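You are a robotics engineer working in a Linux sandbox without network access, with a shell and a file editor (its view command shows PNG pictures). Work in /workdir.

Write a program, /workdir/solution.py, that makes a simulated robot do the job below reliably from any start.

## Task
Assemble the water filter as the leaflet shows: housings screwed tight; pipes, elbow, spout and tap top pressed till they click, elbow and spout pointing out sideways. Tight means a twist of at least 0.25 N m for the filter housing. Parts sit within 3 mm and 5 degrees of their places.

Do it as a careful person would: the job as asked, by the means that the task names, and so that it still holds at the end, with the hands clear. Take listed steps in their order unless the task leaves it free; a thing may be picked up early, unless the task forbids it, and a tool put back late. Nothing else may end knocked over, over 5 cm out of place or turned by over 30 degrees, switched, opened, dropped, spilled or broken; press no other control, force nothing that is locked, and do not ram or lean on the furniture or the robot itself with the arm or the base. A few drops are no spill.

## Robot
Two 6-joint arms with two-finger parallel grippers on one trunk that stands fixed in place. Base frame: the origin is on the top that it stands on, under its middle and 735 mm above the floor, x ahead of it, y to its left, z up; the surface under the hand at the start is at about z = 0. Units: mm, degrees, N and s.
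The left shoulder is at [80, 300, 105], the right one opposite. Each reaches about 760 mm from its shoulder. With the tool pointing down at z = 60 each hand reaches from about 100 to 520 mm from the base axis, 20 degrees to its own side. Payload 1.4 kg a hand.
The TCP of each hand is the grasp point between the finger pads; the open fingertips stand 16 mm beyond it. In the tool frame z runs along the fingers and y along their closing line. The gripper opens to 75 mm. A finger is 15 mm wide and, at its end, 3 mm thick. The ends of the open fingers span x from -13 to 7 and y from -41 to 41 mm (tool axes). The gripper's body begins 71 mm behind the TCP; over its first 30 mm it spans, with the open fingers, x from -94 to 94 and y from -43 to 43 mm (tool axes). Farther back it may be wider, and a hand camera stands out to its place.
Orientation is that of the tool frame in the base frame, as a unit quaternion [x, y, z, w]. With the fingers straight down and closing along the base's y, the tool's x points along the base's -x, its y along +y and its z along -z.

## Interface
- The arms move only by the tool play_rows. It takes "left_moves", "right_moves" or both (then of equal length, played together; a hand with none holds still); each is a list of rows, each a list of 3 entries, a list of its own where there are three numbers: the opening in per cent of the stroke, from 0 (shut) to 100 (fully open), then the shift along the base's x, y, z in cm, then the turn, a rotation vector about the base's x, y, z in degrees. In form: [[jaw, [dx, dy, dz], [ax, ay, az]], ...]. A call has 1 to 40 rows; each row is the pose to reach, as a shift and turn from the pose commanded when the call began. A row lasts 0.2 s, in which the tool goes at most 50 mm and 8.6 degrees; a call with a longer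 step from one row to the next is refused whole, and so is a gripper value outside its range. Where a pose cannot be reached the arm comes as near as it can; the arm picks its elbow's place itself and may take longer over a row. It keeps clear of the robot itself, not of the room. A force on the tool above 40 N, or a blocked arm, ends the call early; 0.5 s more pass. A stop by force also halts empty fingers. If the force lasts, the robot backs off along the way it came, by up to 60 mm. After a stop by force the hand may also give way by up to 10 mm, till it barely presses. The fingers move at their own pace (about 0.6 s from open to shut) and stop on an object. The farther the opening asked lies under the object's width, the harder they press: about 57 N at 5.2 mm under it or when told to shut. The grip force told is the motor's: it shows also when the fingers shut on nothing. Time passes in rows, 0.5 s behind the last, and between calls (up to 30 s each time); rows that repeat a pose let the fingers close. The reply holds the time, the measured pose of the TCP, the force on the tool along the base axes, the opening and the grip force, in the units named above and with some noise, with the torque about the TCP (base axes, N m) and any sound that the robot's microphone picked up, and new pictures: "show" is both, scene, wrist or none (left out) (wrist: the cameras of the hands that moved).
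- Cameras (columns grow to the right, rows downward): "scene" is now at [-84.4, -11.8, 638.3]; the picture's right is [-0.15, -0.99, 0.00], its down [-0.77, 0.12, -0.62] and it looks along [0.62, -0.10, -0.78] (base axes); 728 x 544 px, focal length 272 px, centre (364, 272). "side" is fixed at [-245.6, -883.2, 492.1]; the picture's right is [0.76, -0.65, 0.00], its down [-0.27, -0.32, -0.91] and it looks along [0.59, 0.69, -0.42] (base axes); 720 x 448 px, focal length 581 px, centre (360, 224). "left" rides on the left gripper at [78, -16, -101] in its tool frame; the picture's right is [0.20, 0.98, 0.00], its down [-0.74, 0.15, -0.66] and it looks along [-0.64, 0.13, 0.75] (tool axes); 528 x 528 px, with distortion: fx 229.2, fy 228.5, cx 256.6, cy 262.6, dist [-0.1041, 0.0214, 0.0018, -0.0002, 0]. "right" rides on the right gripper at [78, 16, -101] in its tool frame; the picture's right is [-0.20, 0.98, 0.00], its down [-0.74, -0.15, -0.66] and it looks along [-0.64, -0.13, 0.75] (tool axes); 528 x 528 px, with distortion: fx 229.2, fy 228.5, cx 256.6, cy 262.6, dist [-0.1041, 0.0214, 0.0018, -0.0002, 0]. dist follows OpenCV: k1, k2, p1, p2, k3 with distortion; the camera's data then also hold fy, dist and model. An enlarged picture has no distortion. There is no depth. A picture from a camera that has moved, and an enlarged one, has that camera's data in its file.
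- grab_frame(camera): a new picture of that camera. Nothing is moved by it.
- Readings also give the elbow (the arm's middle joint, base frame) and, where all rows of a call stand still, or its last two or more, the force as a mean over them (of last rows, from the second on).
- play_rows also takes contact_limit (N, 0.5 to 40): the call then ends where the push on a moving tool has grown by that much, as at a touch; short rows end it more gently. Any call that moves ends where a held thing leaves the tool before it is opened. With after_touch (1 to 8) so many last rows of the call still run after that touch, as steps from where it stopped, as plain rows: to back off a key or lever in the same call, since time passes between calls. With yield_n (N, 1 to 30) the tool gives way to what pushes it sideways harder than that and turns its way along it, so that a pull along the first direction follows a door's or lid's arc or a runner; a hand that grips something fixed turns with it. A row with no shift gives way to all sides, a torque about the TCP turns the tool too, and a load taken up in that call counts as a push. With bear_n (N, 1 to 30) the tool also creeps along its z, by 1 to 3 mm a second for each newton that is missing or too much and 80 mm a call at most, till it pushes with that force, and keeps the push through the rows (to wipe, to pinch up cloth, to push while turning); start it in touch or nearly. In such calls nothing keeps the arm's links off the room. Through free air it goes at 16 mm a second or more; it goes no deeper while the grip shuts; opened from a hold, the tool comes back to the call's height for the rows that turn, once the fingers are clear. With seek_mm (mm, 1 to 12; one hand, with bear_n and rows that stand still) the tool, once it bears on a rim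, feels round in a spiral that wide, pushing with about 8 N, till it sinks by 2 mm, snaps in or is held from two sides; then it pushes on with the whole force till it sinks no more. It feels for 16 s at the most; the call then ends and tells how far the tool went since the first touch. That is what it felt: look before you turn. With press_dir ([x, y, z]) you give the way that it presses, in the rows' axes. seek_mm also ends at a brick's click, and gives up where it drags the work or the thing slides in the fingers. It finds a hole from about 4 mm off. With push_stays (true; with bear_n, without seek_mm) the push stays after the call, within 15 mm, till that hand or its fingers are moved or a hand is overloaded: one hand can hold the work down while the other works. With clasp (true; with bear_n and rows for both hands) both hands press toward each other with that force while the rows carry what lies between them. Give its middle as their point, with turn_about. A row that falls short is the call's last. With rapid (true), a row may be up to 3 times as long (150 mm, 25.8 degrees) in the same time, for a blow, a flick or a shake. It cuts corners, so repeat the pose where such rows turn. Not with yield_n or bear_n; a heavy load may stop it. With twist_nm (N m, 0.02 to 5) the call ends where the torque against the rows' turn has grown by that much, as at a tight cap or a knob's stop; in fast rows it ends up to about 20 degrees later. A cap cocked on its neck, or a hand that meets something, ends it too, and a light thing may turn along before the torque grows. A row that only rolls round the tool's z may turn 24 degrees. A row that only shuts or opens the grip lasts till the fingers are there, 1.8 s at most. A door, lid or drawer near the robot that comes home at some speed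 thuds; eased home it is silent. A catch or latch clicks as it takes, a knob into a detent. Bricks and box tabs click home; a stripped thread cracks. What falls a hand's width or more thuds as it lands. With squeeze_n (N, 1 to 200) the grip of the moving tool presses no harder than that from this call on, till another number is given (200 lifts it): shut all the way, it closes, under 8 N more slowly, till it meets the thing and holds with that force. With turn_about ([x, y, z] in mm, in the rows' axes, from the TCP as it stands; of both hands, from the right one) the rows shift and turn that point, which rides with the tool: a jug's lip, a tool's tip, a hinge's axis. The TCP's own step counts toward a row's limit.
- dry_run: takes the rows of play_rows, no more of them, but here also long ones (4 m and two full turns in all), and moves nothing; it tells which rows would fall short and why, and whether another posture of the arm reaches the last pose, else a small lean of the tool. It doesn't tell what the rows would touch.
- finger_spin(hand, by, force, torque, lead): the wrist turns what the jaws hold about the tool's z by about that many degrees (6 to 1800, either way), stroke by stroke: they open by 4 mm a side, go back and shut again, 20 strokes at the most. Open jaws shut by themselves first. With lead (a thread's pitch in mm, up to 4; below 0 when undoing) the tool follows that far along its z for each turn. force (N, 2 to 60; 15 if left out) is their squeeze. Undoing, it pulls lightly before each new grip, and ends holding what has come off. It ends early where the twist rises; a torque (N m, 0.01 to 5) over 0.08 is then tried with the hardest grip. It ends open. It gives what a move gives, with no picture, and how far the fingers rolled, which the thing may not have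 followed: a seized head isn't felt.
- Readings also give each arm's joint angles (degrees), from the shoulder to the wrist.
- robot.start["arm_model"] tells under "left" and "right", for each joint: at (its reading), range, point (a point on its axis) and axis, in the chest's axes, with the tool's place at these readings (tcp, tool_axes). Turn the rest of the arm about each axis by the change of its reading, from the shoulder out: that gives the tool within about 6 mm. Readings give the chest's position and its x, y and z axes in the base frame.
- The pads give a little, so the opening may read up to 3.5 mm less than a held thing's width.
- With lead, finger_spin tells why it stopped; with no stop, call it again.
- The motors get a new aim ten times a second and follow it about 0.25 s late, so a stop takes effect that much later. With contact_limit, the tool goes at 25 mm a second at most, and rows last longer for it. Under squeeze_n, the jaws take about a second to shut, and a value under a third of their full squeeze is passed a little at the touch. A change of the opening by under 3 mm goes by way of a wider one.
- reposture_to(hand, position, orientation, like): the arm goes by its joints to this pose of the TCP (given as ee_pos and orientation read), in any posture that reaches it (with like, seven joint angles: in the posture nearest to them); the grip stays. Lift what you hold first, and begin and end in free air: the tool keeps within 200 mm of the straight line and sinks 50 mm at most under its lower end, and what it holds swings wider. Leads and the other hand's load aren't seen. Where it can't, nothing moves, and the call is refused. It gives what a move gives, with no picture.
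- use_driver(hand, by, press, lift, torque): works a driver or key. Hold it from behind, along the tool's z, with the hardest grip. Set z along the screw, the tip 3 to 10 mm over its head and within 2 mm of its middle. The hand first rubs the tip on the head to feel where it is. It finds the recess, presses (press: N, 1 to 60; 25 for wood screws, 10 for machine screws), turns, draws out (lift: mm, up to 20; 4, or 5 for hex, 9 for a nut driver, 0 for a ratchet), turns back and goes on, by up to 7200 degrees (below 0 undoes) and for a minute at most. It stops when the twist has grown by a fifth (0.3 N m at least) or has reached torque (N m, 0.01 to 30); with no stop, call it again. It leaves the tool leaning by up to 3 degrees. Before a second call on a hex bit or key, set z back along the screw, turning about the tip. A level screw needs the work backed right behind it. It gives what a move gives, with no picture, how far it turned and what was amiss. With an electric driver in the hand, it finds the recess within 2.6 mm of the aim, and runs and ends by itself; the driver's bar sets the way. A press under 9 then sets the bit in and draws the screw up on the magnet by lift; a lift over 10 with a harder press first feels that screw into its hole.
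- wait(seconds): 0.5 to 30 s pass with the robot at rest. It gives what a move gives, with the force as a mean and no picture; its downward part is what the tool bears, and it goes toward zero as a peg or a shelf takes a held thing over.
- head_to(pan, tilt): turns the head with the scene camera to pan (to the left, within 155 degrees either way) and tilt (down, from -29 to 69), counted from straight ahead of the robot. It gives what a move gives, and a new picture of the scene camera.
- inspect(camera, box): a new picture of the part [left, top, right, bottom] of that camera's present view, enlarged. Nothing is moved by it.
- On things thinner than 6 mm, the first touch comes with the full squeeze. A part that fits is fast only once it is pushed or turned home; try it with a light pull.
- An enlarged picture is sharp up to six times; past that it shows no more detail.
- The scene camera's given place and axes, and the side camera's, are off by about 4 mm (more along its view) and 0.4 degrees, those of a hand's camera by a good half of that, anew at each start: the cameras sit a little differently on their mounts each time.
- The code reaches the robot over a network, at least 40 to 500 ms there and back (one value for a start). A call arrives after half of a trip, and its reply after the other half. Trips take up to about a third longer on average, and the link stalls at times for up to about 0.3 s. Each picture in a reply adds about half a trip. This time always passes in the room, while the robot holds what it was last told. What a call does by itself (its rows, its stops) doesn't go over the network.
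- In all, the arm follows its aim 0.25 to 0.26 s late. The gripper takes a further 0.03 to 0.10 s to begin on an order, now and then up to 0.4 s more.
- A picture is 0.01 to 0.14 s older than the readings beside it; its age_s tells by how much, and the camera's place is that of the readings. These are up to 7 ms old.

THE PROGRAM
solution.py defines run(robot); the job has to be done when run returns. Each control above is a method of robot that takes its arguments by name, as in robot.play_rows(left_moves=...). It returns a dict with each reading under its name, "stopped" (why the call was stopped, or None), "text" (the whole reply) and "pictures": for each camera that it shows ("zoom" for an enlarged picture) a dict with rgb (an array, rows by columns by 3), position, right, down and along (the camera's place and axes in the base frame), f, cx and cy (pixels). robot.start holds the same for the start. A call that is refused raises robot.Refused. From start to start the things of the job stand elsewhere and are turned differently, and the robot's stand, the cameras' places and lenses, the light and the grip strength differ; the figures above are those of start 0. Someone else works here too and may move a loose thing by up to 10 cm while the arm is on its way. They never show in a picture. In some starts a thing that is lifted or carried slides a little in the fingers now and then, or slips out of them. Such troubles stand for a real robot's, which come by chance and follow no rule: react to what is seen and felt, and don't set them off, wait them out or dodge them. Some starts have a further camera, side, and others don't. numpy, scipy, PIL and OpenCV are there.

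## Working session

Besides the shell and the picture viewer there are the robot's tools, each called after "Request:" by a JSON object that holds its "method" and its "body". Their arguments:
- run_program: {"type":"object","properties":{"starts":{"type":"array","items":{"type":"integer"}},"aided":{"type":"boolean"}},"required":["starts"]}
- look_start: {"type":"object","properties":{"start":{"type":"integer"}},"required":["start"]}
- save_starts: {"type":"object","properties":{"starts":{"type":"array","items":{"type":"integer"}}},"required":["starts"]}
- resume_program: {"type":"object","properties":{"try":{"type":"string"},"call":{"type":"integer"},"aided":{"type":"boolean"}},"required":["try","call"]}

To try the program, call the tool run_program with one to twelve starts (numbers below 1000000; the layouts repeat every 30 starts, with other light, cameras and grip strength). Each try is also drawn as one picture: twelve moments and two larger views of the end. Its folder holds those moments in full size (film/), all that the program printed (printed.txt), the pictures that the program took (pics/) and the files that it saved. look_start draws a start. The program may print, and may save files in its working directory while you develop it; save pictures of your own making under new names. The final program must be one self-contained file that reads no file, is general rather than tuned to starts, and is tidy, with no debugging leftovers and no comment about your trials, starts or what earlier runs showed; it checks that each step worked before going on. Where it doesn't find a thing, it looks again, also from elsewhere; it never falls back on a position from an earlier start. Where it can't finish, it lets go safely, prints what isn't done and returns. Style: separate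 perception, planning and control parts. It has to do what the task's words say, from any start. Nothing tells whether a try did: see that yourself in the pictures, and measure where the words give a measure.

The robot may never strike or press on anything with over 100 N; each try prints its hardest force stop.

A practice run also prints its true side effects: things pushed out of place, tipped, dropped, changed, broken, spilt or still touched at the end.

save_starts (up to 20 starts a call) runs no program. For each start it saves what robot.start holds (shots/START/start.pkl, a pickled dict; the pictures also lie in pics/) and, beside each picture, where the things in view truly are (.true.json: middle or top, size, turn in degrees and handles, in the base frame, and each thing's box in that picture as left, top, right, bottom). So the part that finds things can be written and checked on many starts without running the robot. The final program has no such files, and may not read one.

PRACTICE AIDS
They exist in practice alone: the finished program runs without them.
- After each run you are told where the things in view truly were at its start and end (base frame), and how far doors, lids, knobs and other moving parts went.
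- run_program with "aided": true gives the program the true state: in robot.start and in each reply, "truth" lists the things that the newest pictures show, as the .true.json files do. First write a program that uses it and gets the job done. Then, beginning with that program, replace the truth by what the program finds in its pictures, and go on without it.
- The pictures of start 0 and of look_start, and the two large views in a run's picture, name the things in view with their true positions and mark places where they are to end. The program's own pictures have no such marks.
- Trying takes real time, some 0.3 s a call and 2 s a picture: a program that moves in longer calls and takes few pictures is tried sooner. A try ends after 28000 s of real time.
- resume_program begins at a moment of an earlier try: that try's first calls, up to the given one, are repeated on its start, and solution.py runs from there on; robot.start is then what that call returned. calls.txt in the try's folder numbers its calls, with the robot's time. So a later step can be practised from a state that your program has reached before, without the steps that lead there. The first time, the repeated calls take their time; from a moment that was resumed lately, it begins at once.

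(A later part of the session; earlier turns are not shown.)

```bash
cd /workdir; ls runs; for d in runs/00[4-6]*; do head -1 $d/printed.txt; tail -2 $d/printed.txt; ls $d; done; head -45 runs/004*/printed.txt
```

```text
002_start1
003_start1
004_start1
004_start14
004_start8
cwd /workdir/runs/004_start1 1797949380.4539764 2
inspect 1.573120355606079
total 197.53177547454834 1797949577.9857533
calls.txt
film
film.png
log.pkl
pics
printed.txt
solution.py
cwd /workdir/runs/004_start14 1797949384.445266 2
inspect 1.360835313796997
total 196.43375730514526 1797949580.8790257
calls.txt
film
film.png
log.pkl
pics
printed.txt
solution.py
cwd /workdir/runs/004_start8 1797949381.2107055 2
inspect 1.3134989738464355
total 210.53844618797302 1797949591.749154
calls.txt
film
film.png
log.pkl
pics
printed.txt
solution.py
==> runs/004_start1/printed.txt <==
cwd /workdir/runs/004_start1 1797949380.4539764 2
left [-12. -11. 102.  75.  31. -47.] err [4.5 0.  0.6] [ 0.4 -1.2 -0.6] dq [-0.08  0.61 -0.84 -0.4  -0.42  0.82] [1.9, -0.5, 3.1] 3.91 15.9 None
left [ 12. -36. 119.  80.  49.  72.] err [2.9 1.1 1. ] [ 0.6 -0.2  0.3] dq [-0.4   0.27 -0.43 -0.71 -0.7  -0.77] [0.9, -0.8, 1.9] 3.95 19.8 None
left [-47. -12.  98.  64. -15.   5.] err [-4.5  3.7 -2.5] [ 0.3  0.7 -0.4] dq [ 0.1  -0.76  0.88  0.56  0.53  0.28] [-0.6, 3.5, -3.2] 3.06 22.4 None
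left [-65. -10. 104.  65. -33. -50.] err [ 1.2 -3.5  4.6] [-1.2 -0.  -0.5] dq [ 0.28 -0.2  -0.71 -0.55  0.72  0.67] [0.4, 0.7, 0.9] 2.57 24.5 None
left [-65.   7.  94.  71. -33.  41.] err [-2.9  0.6 -1.1] [-0.8  0.   0.3] dq [-0.29 -0.64  0.79 -0.4   0.24 -0.8 ] [-1.3, 4.4, -2.4] 3.97 28.2 None
left [-35.  -5.  78.  81.  11. -73.] err [ 0.8 -0.5 -4.5] [ 0.8 -0.3 -0.7] dq [-0.32  0.24  0.58 -0.43 -0.6   0.67] [-0.5, -1.1, -3.2] 5.44 33.2 None
left [-32. -10. 102.  74.  18.  98.] err [-0.   0.5  0.2] [0.5 0.5 0.2] dq [-0.01  0.6  -0.71  0.78 -0.16 -0.19] [1.9, -2.1, 2.6] 5.79 38.6 None
left [ -6. -19.  94.  80.  24.  69.] err [ 2.5 -0.5 -4.4] [ 0.5  0.2 -0.5] dq [-0.36  0.39  0.7  -0.69 -0.42  0.35] [-0.1, -2.0, -2.6] 3.69 41.0 None
left [-25.  -8.  79.  79.  16. -69.] err [ 0.1 -0.8 -0.6] [ 0.1  0.3 -0.4] dq [-0.04  0.43 -0.34  0.29  0.2   0.34] [-1.7, 2.3, -4.5] 4.82 45.2 None
left [ -72.  -14.   95.   82.  -38. -106.] err [ 1.3 -4.3  1.7] [-0.6  0.4 -0.3] dq [ 0.46  0.54 -0.78 -0.6   0.78  0.63] [1.3, -2.0, 3.5] 3.88 47.5 None
left [-64. -24. 132.  38. -39. 106.] err [-1.6 -3.6 -0.6] [-0.1  0.6 -0.1] dq [-0.58  0.78 -0.8   0.75  0.22 -0.93] [-0.9, -1.8, 1.4] 6.14 53.5 None
left [ -8. -34. 109.  82.  11.  -3.] err [ 0.3  1.  -2.5] [ 0.8  0.3 -0.5] dq [-0.43  0.25  0.35 -0.13 -0.64  0.4 ] [-0.1, -2.3, -2.4] 5.78 58.8 None
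left [ -4. -23. 101.  74.  36.  24.] err [-4.9 -1.8 -4. ] [0.4 1.1 0.3] dq [-0.99 -0.6   1.02 -0.01 -0.85 -1.28] [-2.9, -1.5, -3.7] 3.0 60.9 None
left [ -4.   6.  93.  72.  35. -61.] err [-5.6 -0.8  1. ] [-0.2  0.1 -0.5] dq [-0.18 -0.81  0.74  0.41  0.22  0.38] [-3.4, -0.5, -2.4] 4.19 64.6 None
left [  -7.  -11.  119.   67.   43. -100.] err [ 1.3  2.3 -0.8] [ 0.8 -0.1 -0.1] dq [ 0.31  0.38 -0.58  0.65 -0.73  0.6 ] [3.0, 2.2, 1.8] 3.15 66.8 None
left [-65. -22. 110.  63. -10. -56.] err [-1.1  4.5 -5.9] [1.1 1.1 0.5] dq [ 0.57  0.04  0.82  0.62  0.52 -0.14] [0.8, 0.9, -2.4] 4.55 70.9 None
left [-13. -10. 100.  70.  29.  82.] err [-1.4 -0.4 -0.4] [ 0.5 -0.2  0.5] dq [-0.59 -0.52  0.48 -0.46 -0.83 -0.92] [-3.4, -1.2, -3.5] 4.64 74.6 None
left [-34. -30. 115.  62.  -5.  89.] err [0.1 1.5 1. ] [-0.2  0.7  0.4] dq [ 0.66  0.43 -0.82  0.84  0.59 -0.09] [1.6, -0.1, 1.4] 3.0 76.8 None
left [  4. -40. 106.  77.  26.   1.] err [ 2.2  0.7 -1.9] [0.7 0.1 0.1] dq [-0.67  0.28  0.24 -0.52 -0.97 -0.22] [0.2, -3.0, -2.3] 3.86 81.1 None
left [-51. -12. 109.  58. -28. -41.] err [-3.1  3.8  6. ] [-0.1  0.2 -0.4] dq [ 0.21 -1.02 -0.6   1.4   0.47  0.55] [-0.7, 2.1, 0.1] 2.49 83.2 None
left [ -79.  -23.  130.   34.  -50. -103.] err [ 1.3 -0.5 -0.5] [ 0.8  0.5 -0.3] dq [ 0.65  0.45 -0.69  0.49  0.9   0.84] [1.0, -3.4, 1.0] 3.39 86.0 None
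left [-45.   3.  82.  82.  -6.   8.] err [-1.3 -0.4 -0.1] [-0.  -0.3  0.2] dq [-0.35 -0.32  0.39 -0.24 -0.33 -0.52] [-4.3, 2.4, -3.1] 4.32 90.3 None
left [-30. -32. 122.  57.  -2.  -1.] err [-1.5  1.4  2.9] [ 0.6 -0.1 -0.4] dq [-0.3  -0.1  -0.69  0.96 -0.43  0.46] [0.5, -1.5, 2.4] 3.06 92.2 None
left [-37.  -4.  89.  75.  12.  79.] err [ 0.7  3.7 -2.8] [ 0.1 -0.2  0.8] dq [ 0.44 -0.62  1.28 -0.79 -0.34 -0.3 ] [-1.6, 2.2, -2.4] 3.6 95.6 None
time: 95.6
left_ee_pos: [318.7, 119.9, 211.8]
left_orientation: [0.833, 0.515, -0.035, 0.197]
left_wrist_force: [-1.6, 2.2, -2.4]
left_mean force: [-1.59, 2.23, -3.42]
left_ft_torque: [-0.01, -0.05, 0.08]
left_width: 75.1
left_grip_force: 0.1
left_joint angles: [36.2, -4.2, 0.0, 90.1, 74.4, 77.9, -78.3]
left_elbow: [60.8, 299.5, 367.4]
right_ee_pos: [214.0, -563.8, 294.6]
right_orientation: [0.469, 0.813, -0.173, 0.298]
right_wrist_force: [-0.4, 0.8, 0.6]
right_mean force: [-0.07, 0.69, 0.02]
right_ft_torque: [0.0, 0.0, 0.02]
right_width: 75.2
right_grip_force: 0.1
right_joint angles: [-59.6, -9.9, 0.0, 79.6, 70.0, 90.3, 0.2]
right_elbow: [46.1, -278.6, 365.3]
left joints allow a turn about the tool's z of: [30.0, -210.0]

==> runs/004_start14/printed.txt <==
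cwd /workdir/runs/004_start14 1797949384.445266 2
left [-12. -11. 102.  75.  31. -47.] err [132.9 -29.2   4.1] [-15.1 -12.7  -2.4] dq [  3.97  19.3  -11.   -22.4   14.06   1.71] [5.0, -0.4, 2.1] 4.32 15.6 None
left [-84.  26.  58.  77. -31. -40.] err [128.5 -28.1  13.9] [ -8.9   9.1 -16.8] dq [ 22.15   7.56 -13.57  -9.75  28.49  30.62] [-0.9, 2.4, -1.2] 4.04 19.3 None
left [-76. -31. 118.  43. -35.  19.] err [131.5 -30.3   6.4] [  6.5  12.2 -15.1] dq [ 34.14  26.11 -26.54   5.66  41.72  28.42] [2.2, -3.9, 3.8] 3.25 21.8 None
left [ -79.  -28.  135.   19.  -40. -108.] err [132.6 -28.3  11.9] [ -6.  -19.7  -5.2] dq [ 26.41  17.73   5.39 -51.58  23.92  29.48] [0.7, 1.2, 2.8] 4.39 26.4 None
left [-25. -20. 122.  27.  45. -20.] err [130.3 -29.8   7.7] [-14.2  -4.7 -13.9] dq [  8.12  33.84 -24.54 -12.76  24.54   7.16] [-7.6, -1.8, -4.2] 3.75 29.7 None
left [-82. -29. 122.  35. -33.  54.] err [134.8 -32.2   8.1] [14.5 11.5 -7.5] dq [ 30.35  28.88 -34.34  17.06  30.78  23.21] [3.2, -3.3, 3.6] 5.04 33.9 None
left [-29.   9.  81.  62.  43. -70.] err [129.2 -29.4  11.6] [-16.3 -12.6   3.7] dq [  5.86  15.65 -10.68 -27.92   8.34  -5.87] [0.3, 0.9, 1.6] 6.28 39.8 None
left [-35. -17. 116.  29.  19. -52.] err [131.5 -31.6   5.1] [-14.4  -9.8 -10.1] dq [ 11.72  26.25 -12.73 -26.79  22.74   4.89] [4.1, -2.6, 2.4] 3.6 42.2 None
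left [-29.   1.  96.  68.  27. -97.] err [130.7 -27.1   8.7] [ -8.2 -19.1   2.4] dq [  4.9   12.88  -9.92 -22.42  -0.     2.95] [-2.1, 1.5, -1.0] 3.96 45.5 None
left [-66.  16.  71.  70. -19. -99.] err [129.8 -26.2   8.8] [-11.  -13.3 -10.2] dq [ 14.82   4.12   2.66 -29.51   9.42  24.43] [-2.0, 3.6, -2.0] 3.46 48.1 None
left [-35.  -5.  78.  81.  11. -73.] err [136.3 -31.7   9.5] [-13.9 -14.9  -5. ] dq [ 10.88  13.85  -5.85 -24.75  12.83  10.68] [3.4, -1.8, 3.0] 3.09 50.4 None
left [-74.  -4.  87.  64. -14.  49.] err [142.4  20.1   3.2] [-19.6  47.4  42.5] dq [ 39.59  33.14 -47.2   22.86  40.86 -27.63] [-1.9, 1.7, -1.6] 4.01 53.6 None
left [-70.  15.  65.  77. -18. -25.] err [143.9  18.9  -3.3] [-44.1  22.3  43.4] dq [ 32.18  -9.52  24.75 -36.03  28.87 -34.37] [5.4, -1.8, 2.3] 3.94 56.9 None
left [-73.   3.  65.  83.  -5.  20.] err [140.5  18.2   0.8] [-20.4  44.9  43.5] dq [ 41.23  18.44 -17.64   3.8   39.99 -26.03] [-4.9, 1.6, -6.0] 3.42 59.6 None
left [-51.  32.  56.  69.  16. -29.] err [141.9  18.9   8. ] [-24.1  30.   53. ] dq [ 19.28  -2.55  18.23 -31.44  14.91 -53.14] [1.7, 0.9, 1.9] 3.73 62.7 None
left [-32. -10. 102.  74.  18.  98.] err [153.5 -98.4   5.5] [-10.   70.7 102.4] dq [  13.54   60.77  -73.79   14.68   25.28 -111.19] [8.7, -2.5, 4.5] 3.11 64.9 None
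left [-70.  17.  68.  77. -14. -92.] err [202.8  44.4 -10.5] [-30.5   2.7  44.4] dq [ 27.68  -6.51  22.64 -35.69   8.59 -24.2 ] [3.1, 0.1, 0.3] 4.04 68.1 None
left [-42.  -5.  87.  67.  27.  50.] err [160.5   7.8 -23.1] [-4.3 65.5 74.4] dq [ 23.71  46.58 -51.97  20.37  11.68 -72.96] [-9.3, 1.7, -4.8] 3.44 71.5 None
left [-74.  22.  64.  83. -33.  72.] err [153.9  91.3 -19.9] [-61.2  64.1 129. ] dq [ 55.95  20.19 -30.07   5.16  69.69 -94.41] [0.2, 1.0, 2.7] 1.8 72.5 None
left [-37.   8.  79.  63.  35. -36.] err [154.8 101.3 -82. ] [-36.1  40.   63.6] dq [ 26.54  -4.9   53.92 -80.91   6.73 -80.35] [4.0, 0.6, -0.3] 3.42 75.5 None
left [-34.  13.  64.  78.  17. -20.] err [151.5  99.1 -80.5] [-52.3  23.6  62. ] dq [ 32.03  -6.86  57.57 -82.27  23.61 -69.85] [-3.3, -1.7, -0.3] 2.32 77.4 None
left [-34. -20. 111.  39.  17. -52.] err [168.8  97.3 -75.1] [-54.2  21.6  44.9] dq [ 27.88  19.81  34.55 -79.69   9.91 -64.86] [6.8, -0.4, -0.6] 2.36 79.0 None
left [-41.  13.  60.  75.   9. -57.] err [165.9 100.1 -73. ] [-43.5   6.   60.8] dq [ 23.44 -13.71  57.01 -70.2    1.3  -55.72] [-4.2, 1.9, -1.9] 2.41 80.8 None
left [-41.   5.  82.  78.  28. 102.] err [163.9 108.5 -53.9] [-1.6 91.3 94.2] dq [ 39.08  41.66 -32.25   8.74  32.1  -87.76] [1.7, 1.4, 1.4] 4.03 84.1 None
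time: 84.1
left_ee_pos: [463.0, 145.8, 154.9]
left_orientation: [0.105, 0.859, -0.5, 0.023]
left_wrist_force: [1.7, 1.4, 1.4]
left_ft_torque: [0.1, 0.11, 0.06]
left_width: 75.0
left_grip_force: 0.1
left_joint angles: [2.2, 46.5, 0.0, 50.1, 87.0, 30.0, -13.8]
left_elbow: [271.5, 292.8, 288.0]
left hand out of reach, approached as far as the arm can: row 12 (row 12: joint 4 at its end (1 is at the shoulder); short by 2.0 mm and 4.0 degrees)
right_ee_pos: [213.0, -563.2, 292.5]
right_orientation: [0.468, 0.816, -0.171, 0.295]
right_wrist_force: [0.2, -0.1, 0.8]
right_ft_torque: [-0.01, -0.02, 0.06]
right_width: 75.2
right_grip_force: 0.0
right_joint angles: [-59.8, -9.9, 0.0, 79.9, 70.1, 90.1, -0.1]
right_elbow: [46.6, -278.2, 365.0]
left joints allow a turn about the tool's z of: [100.0, -140.0]
chest position: [0.1, 0.0, 105.2]

==> runs/004_start8/printed.txt <==
cwd /workdir/runs/004_start8 1797949381.2107055 2
left [-12. -11. 102.  75.  31. -47.] err [ 1.4 -0.6 -0.1] [ 0.5 -1.1 -0.7] dq [-0.44 -0.04 -0.19 -0.54 -0.61  0.44] [2.4, -1.4, 1.8] 3.11 17.0 None
left [-13.  -8. 102.  74.  50. -26.] err [0.3 2.6 1.5] [ 0.6 -0.4  0.7] dq [ 0.37 -0.54 -0.28  0.35 -0.75 -0.25] [0.4, 0.7, 1.2] 3.32 19.1 None
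left [-70. -38. 114.  67. -37. -34.] err [0.3 1.5 0.9] [ 0.3  0.5 -0.1] dq [ 0.81  0.17 -0.56  0.47  0.81  0.6 ] [2.7, -0.9, 2.9] 3.47 22.8 None
left [ -79.  -28.  135.   19.  -40. -108.] err [2.  2.  3.9] [ 0.3 -0.3 -0.1] dq [ 0.55 -0.44 -0.61  0.74  0.29  0.84] [1.9, 0.8, 2.3] 3.83 26.2 None
left [-34. -22. 125.  38.   8. -94.] err [-3.1  2.4 -5. ] [-0.  -0.2  0.4] dq [-0.18 -1.18  1.93 -0.98 -0.46 -0.4 ] [-3.1, 0.9, -2.3] 2.68 28.2 None
left [-47. -12.  98.  64. -15.   5.] err [-1.4 -0.6 -1.8] [-0.6  0.2  0.4] dq [-0.05 -0.32  0.64 -0.4   0.25 -0.66] [-1.4, 2.4, -3.4] 4.65 32.4 None
left [-65. -10. 104.  65. -33. -50.] err [ 1.3 -2.5  3.7] [-1.   0.  -0.3] dq [ 0.37 -0.18 -0.58 -0.44  0.69  0.57] [1.2, 0.7, 1.3] 2.96 34.7 None
left [-29.   1.  96.  68.  27. -97.] err [-3.4  0.8  0.5] [ 0.3 -0.6 -0.7] dq [-0.31 -0.63  0.37  0.12 -0.39  0.55] [-3.4, 0.8, -2.3] 4.24 38.4 None
left [ -0.  -3. 113.  72.  46. -96.] err [ 1.6 -0.2 -0.7] [ 0.8 -0.4 -0.3] dq [-0.32  0.21 -0.53 -0.14 -0.83 -0.06] [3.7, -0.8, 1.0] 3.48 40.6 None
left [-66.  16.  71.  70. -19. -99.] err [-3.2  3.2 -1.5] [ 0.5  0.3 -0.2] dq [-0.19 -0.55  0.83  0.28  0.07 -0.03] [-1.5, 5.1, -4.2] 4.56 44.3 None
left [-65.   7.  94.  71. -33.  41.] err [-2.  -3.9 -2.9] [-0.3  0.8  0.1] dq [-0.29  0.83 -0.66  0.29  0.77 -0.64] [1.0, -1.4, 0.0] 5.29 49.3 None
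left [-35.  -5.  78.  81.  11. -73.] err [ 0.7 -0.4 -5.8] [ 0.9  0.1 -0.8] dq [-0.19  0.36  0.73 -0.38 -0.34  0.81] [0.5, -1.2, -2.8] 5.7 54.6 None
left [-18.  19.  67.  81.  20.  83.] err [-3.2 -0.4  1.6] [0.4 0.  0.3] dq [-0.43 -0.56  0.34  0.13 -0.55 -0.68] [-4.8, 1.5, -3.5] 6.18 59.6 None
left [-32. -10. 102.  74.  18.  98.] err [ 4.1  0.1 -0.7] [-0.3  0.7  0.7] dq [ 0.82  1.06 -0.79  0.14  0.62 -0.06] [4.4, -0.5, 2.5] 3.38 61.7 None
left [-25.  -8.  79.  79.  16. -69.] err [-2.2 -3.  -0.4] [-0.2 -0.3 -0.8] dq [-0.68 -0.29  0.5  -0.55  0.04  0.09] [-2.6, -0.4, -3.6] 5.47 67.3 None
left [ -4. -23. 101.  74.  36.  24.] err [-0.6  0.4 -0.1] [0.3 0.4 0.3] dq [-0.13  0.1  -0.2   0.31 -0.39 -0.3 ] [1.7, -0.2, 2.6] 3.8 70.7 None
left [-16.  -8.  98.  79.  46.   6.] err [-0.4  3.8 -4. ] [ 0.7 -0.5  0.1] dq [ 0.45 -0.56  0.99 -0.26 -0.71  0.66] [-2.9, 1.5, -1.9] 3.11 73.0 None
left [ -4.   6.  93.  72.  35. -61.] err [-4.  -1.5  1.2] [-0.5 -0.  -0.6] dq [-0.18 -0.56  0.58  0.14  0.52  0.4 ] [-4.4, -1.6, -2.3] 4.0 76.2 None
left [-55. -13.  93.  70.  -8.  96.] err [ 0.5  0.4 -1.4] [-0.1  0.8  0.4] dq [ 0.45  0.37 -0.35  0.38  0.67 -0.32] [1.8, -1.4, 3.4] 5.24 82.9 None
left [  -7.  -11.  119.   67.   43. -100.] err [-0.6 -0.9 -0.5] [ 0.8 -0.7 -0.5] dq [-0.57 -0.2  -0.2  -0.13 -0.92  0.04] [-1.7, -1.0, 1.1] 7.07 90.5 None
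left [-65. -22. 110.  63. -10. -56.] err [ 0.4 -0.3 -3.9] [0.7 0.8 0.8] dq [ 0.23  0.75  0.11  0.21  0.15 -0.71] [0.7, 1.8, -2.2] 4.57 94.8 None
left [-13. -10. 100.  70.  29.  82.] err [ 1.1  0.  -0.3] [ 0.3 -0.1  0.2] dq [-0.16  0.08 -0.02 -0.26 -0.38 -0.23] [-4.2, -1.2, -3.0] 4.13 98.6 None
left [-74.  22.  64.  83. -33.  72.] err [-2.   2.7  1. ] [-0.2  0.5 -0.2] dq [-0.   -0.85  0.71  0.04  0.55  0.1 ] [-0.5, 3.7, -1.1] 3.05 101.7 None
left [-34.  13.  64.  78.  17. -20.] err [-0.2 -1.3 -6.5] [ 1.1  0.6 -0.7] dq [-0.42  0.86  0.11  0.27 -0.43  0.48] [-0.9, -0.7, -0.5] 4.22 106.5 None
time: 106.5
left_ee_pos: [324.6, 42.4, 245.8]
left_orientation: [0.155, 0.956, -0.22, 0.116]
left_wrist_force: [-0.9, -0.7, -0.5]
left_mean force: [-0.37, -0.82, -1.66]
left_ft_torque: [0.07, -0.02, 0.0]
left_width: 75.1
left_grip_force: 0.1
left_joint angles: [34.5, 13.7, 0.0, 64.0, 78.5, 73.2, 19.6]
left_elbow: [127.8, 251.6, 361.4]
right_ee_pos: [213.7, -561.8, 294.1]
right_orientation: [0.47, 0.813, -0.174, 0.296]
right_wrist_force: [-0.9, 1.6, -0.3]
right_mean force: [0.21, 0.22, -0.71]
right_ft_torque: [0.03, -0.01, -0.02]
right_width: 74.9
right_grip_force: 0.1
right_joint angles: [-59.2, -10.1, 0.0, 79.8, 70.3, 90.8, 0.6]
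right_elbow: [47.1, -277.9, 364.8]
left joints allow a turn about the tool's z of: [140.0, -100.0]
```

```bash
cd /workdir; cat > mont.py <<'E'
import sys
from PIL import Image, ImageDraw
out,cols,w=sys.argv[1],int(sys.argv[2]),int(sys.argv[3]); fs=sys.argv[4:]
ims=[Image.open(f).convert('RGB') for f in fs]
ims=[i.resize((w,int(i.height*w/i.width)),Image.LANCZOS) for i in ims]
h=max(i.height for i in ims); rows=(len(ims)+cols-1)//cols
M=Image.new('RGB',(cols*w,rows*h))
for k,i in enumerate(ims):
    ImageDraw.Draw(i).text((3,3),fs[k].split('/')[-1][:-4],fill=(255,255,0)); M.paste(i,((k%cols)*w,(k//cols)*h))
M.save(out)
E
python3 mont.py v/a.png 3 440 runs/004_start1/pics/00{4,5,6}_left.png runs/004_start8/pics/03{4,5,6}_right.png
```

```text
Traceback (most recent call last):
  File "/workdir/mont.py", line 4, in <module>
    ims=[Image.open(f).convert('RGB') for f in fs]
         ~~~~~~~~~~^^^
FileNotFoundError: [Errno 2] No such file or directory: 'runs/004_start1/pics/004_left.png'
```

View /workdir/v/a.png

```text
The path /workdir/v/a.png does not exist. Please provide a valid path.
```

```bash
cd /workdir; ls runs/004_start1/pics | grep png | tr '\n' ' ' | cut -c1-400; python3 mont.py v/a.png 3 440 $(ls runs/004_start1/pics/*_left.png | sed -n 2,4p) $(ls runs/004_start8/pics/*_right.png | sed -n 4,6p)
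```

```text
000_left.png 000_right.png 000_scene.png 000_side.png 008_left.png 009_left.png 011_left.png 012_left.png 013_left.png 015_left.png 017_left.png 019_left.png 020_left.png 022_left.png 023_left.png 025_left.png 027_left.png 028_left.png 030_left.png 031_left.png 033_left.png 034_left.png 036_left.png 037_left.png 039_left.png 040_left.png 042_left.png 043_left.png 049_right.png 051_right.png 052_ri
```

View /workdir/v/a.png

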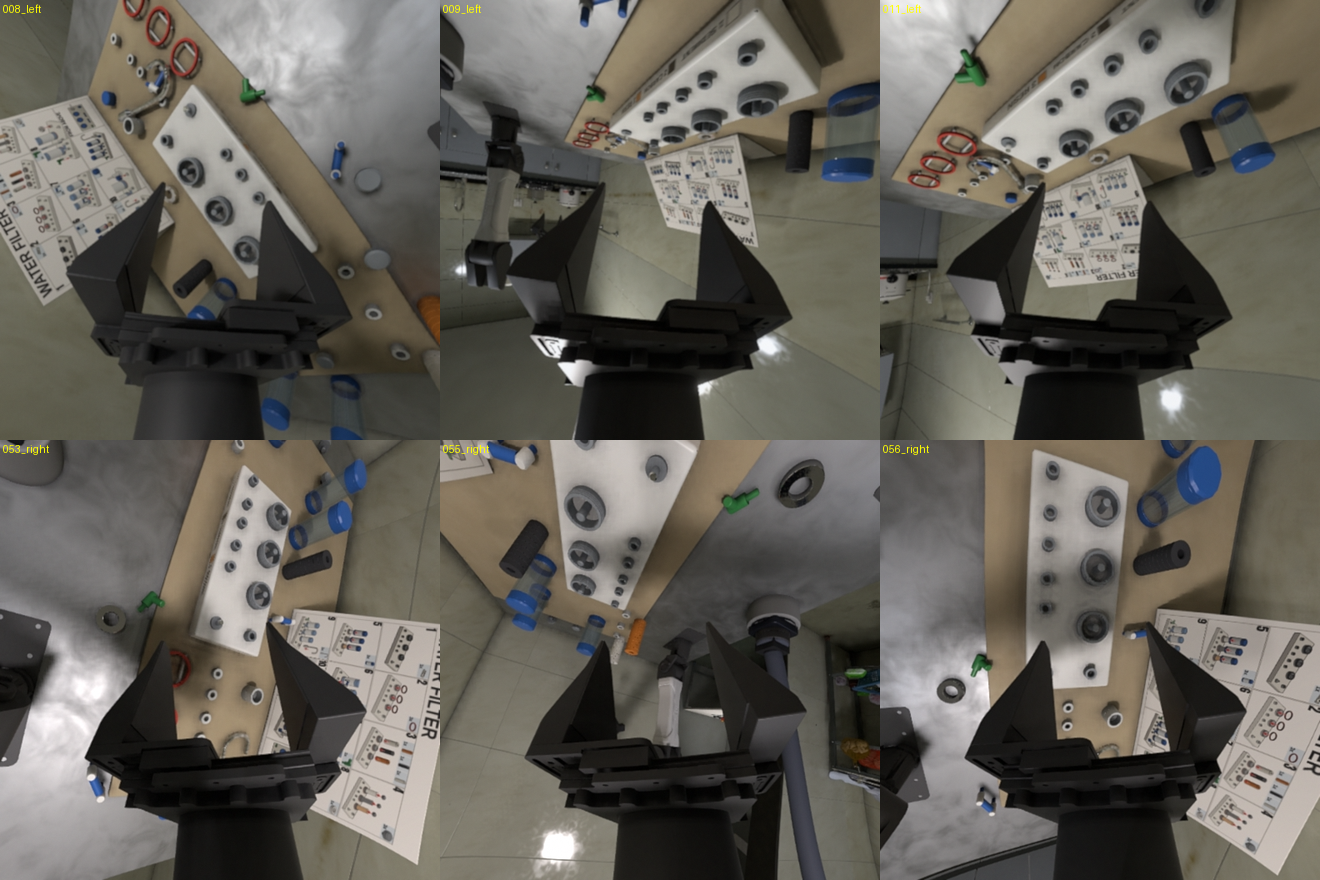

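```bash
cd /workdir; cat > exp/meas.py <<'E'
import json,numpy as np
def cam(f):
    d=json.load(open(f)); return {k:np.array(v) if isinstance(v,list) else v for k,v in d.items()}
def ray(c,u,v): return c['right']*(u-c['cx'])/c['f']+c['down']*(v-c['cy'])/c['f']+c['along']
def onz(c,u,v,z):
    r=ray(c,u,v); return c['position']+r*(z-c['position'][2])/r[2]
def scale(c,p): return ((p-c['position'])@c['along'])/c['f']
if __name__=='__main__':
    c=cam('runs/003_start1/pics/007_zoom.json')
    for z in (42,44):
        P=np.array([onz(c,*p,z) for p in [(107,80),(677,189),(644,402),(23,263)]]); print(z,P.round(1),P.mean(0))
    C=P.mean(0)
    f=lambda p:np.round([-(p[1]-C[1]),p[0]-C[0],p[2]],1)
    print('bottom corner', [f(onz(c,637,427,z)) for z in (12,14)])
    for n,p,z in [('neck',(172,126),60),('neck',(323,156),60),('neck',(477,187),60),('pegtop',(171,118),73.5),('pegtop',(323,149),73.5),('pegtop',(479,180),73.5),('spout',(618,218),56),('tap',(596,336),47),('taptop',(602,321),62),('el',(78,222),54),('s',(174,243),54),('s',(247,258),54),('s',(331,277),54),('s',(406,293),54)]:
        q=onz(c,*p,z); print(n,f(q),round(scale(c,q),3))
E
python3 exp/meas.py
```

```text
42 [[425.6 266.2  42. ]
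 [428.3 -64.8  42. ]
 [287.2 -63.2  42. ]
 [288.7 266.1  42. ]] [357.43428451 101.07282818  42.        ]
44 [[423.8 265.3  44. ]
 [426.5 -64.5  44. ]
 [285.9 -62.9  44. ]
 [287.4 265.2  44. ]] [355.9130558  100.79176042  44.        ]
bottom corner [array([166.4, -65.4,  12. ]), array([166.2, -66.6,  14. ])]
neck [-111.7   30.2   60. ] 0.553
neck [-25.7  30.5  60. ] 0.544
neck [59.3 30.5 60. ] 0.536
pegtop [-109.4   24.3   73.5] 0.542
pegtop [-24.4  24.   73.5] 0.533
pegtop [60.  24.2 73.5] 0.525
spout [135.4  32.1  56. ] 0.531
tap [135.1 -39.2  47. ] 0.509
taptop [135.5 -40.   62. ] 0.499
el [-141.7  -42.2   54. ] 0.532
s [-88.1 -42.5  54. ] 0.526
s [-48.3 -42.1  54. ] 0.522
s [ -3.  -42.7  54. ] 0.517
s [ 36.6 -42.7  54. ] 0.513
```

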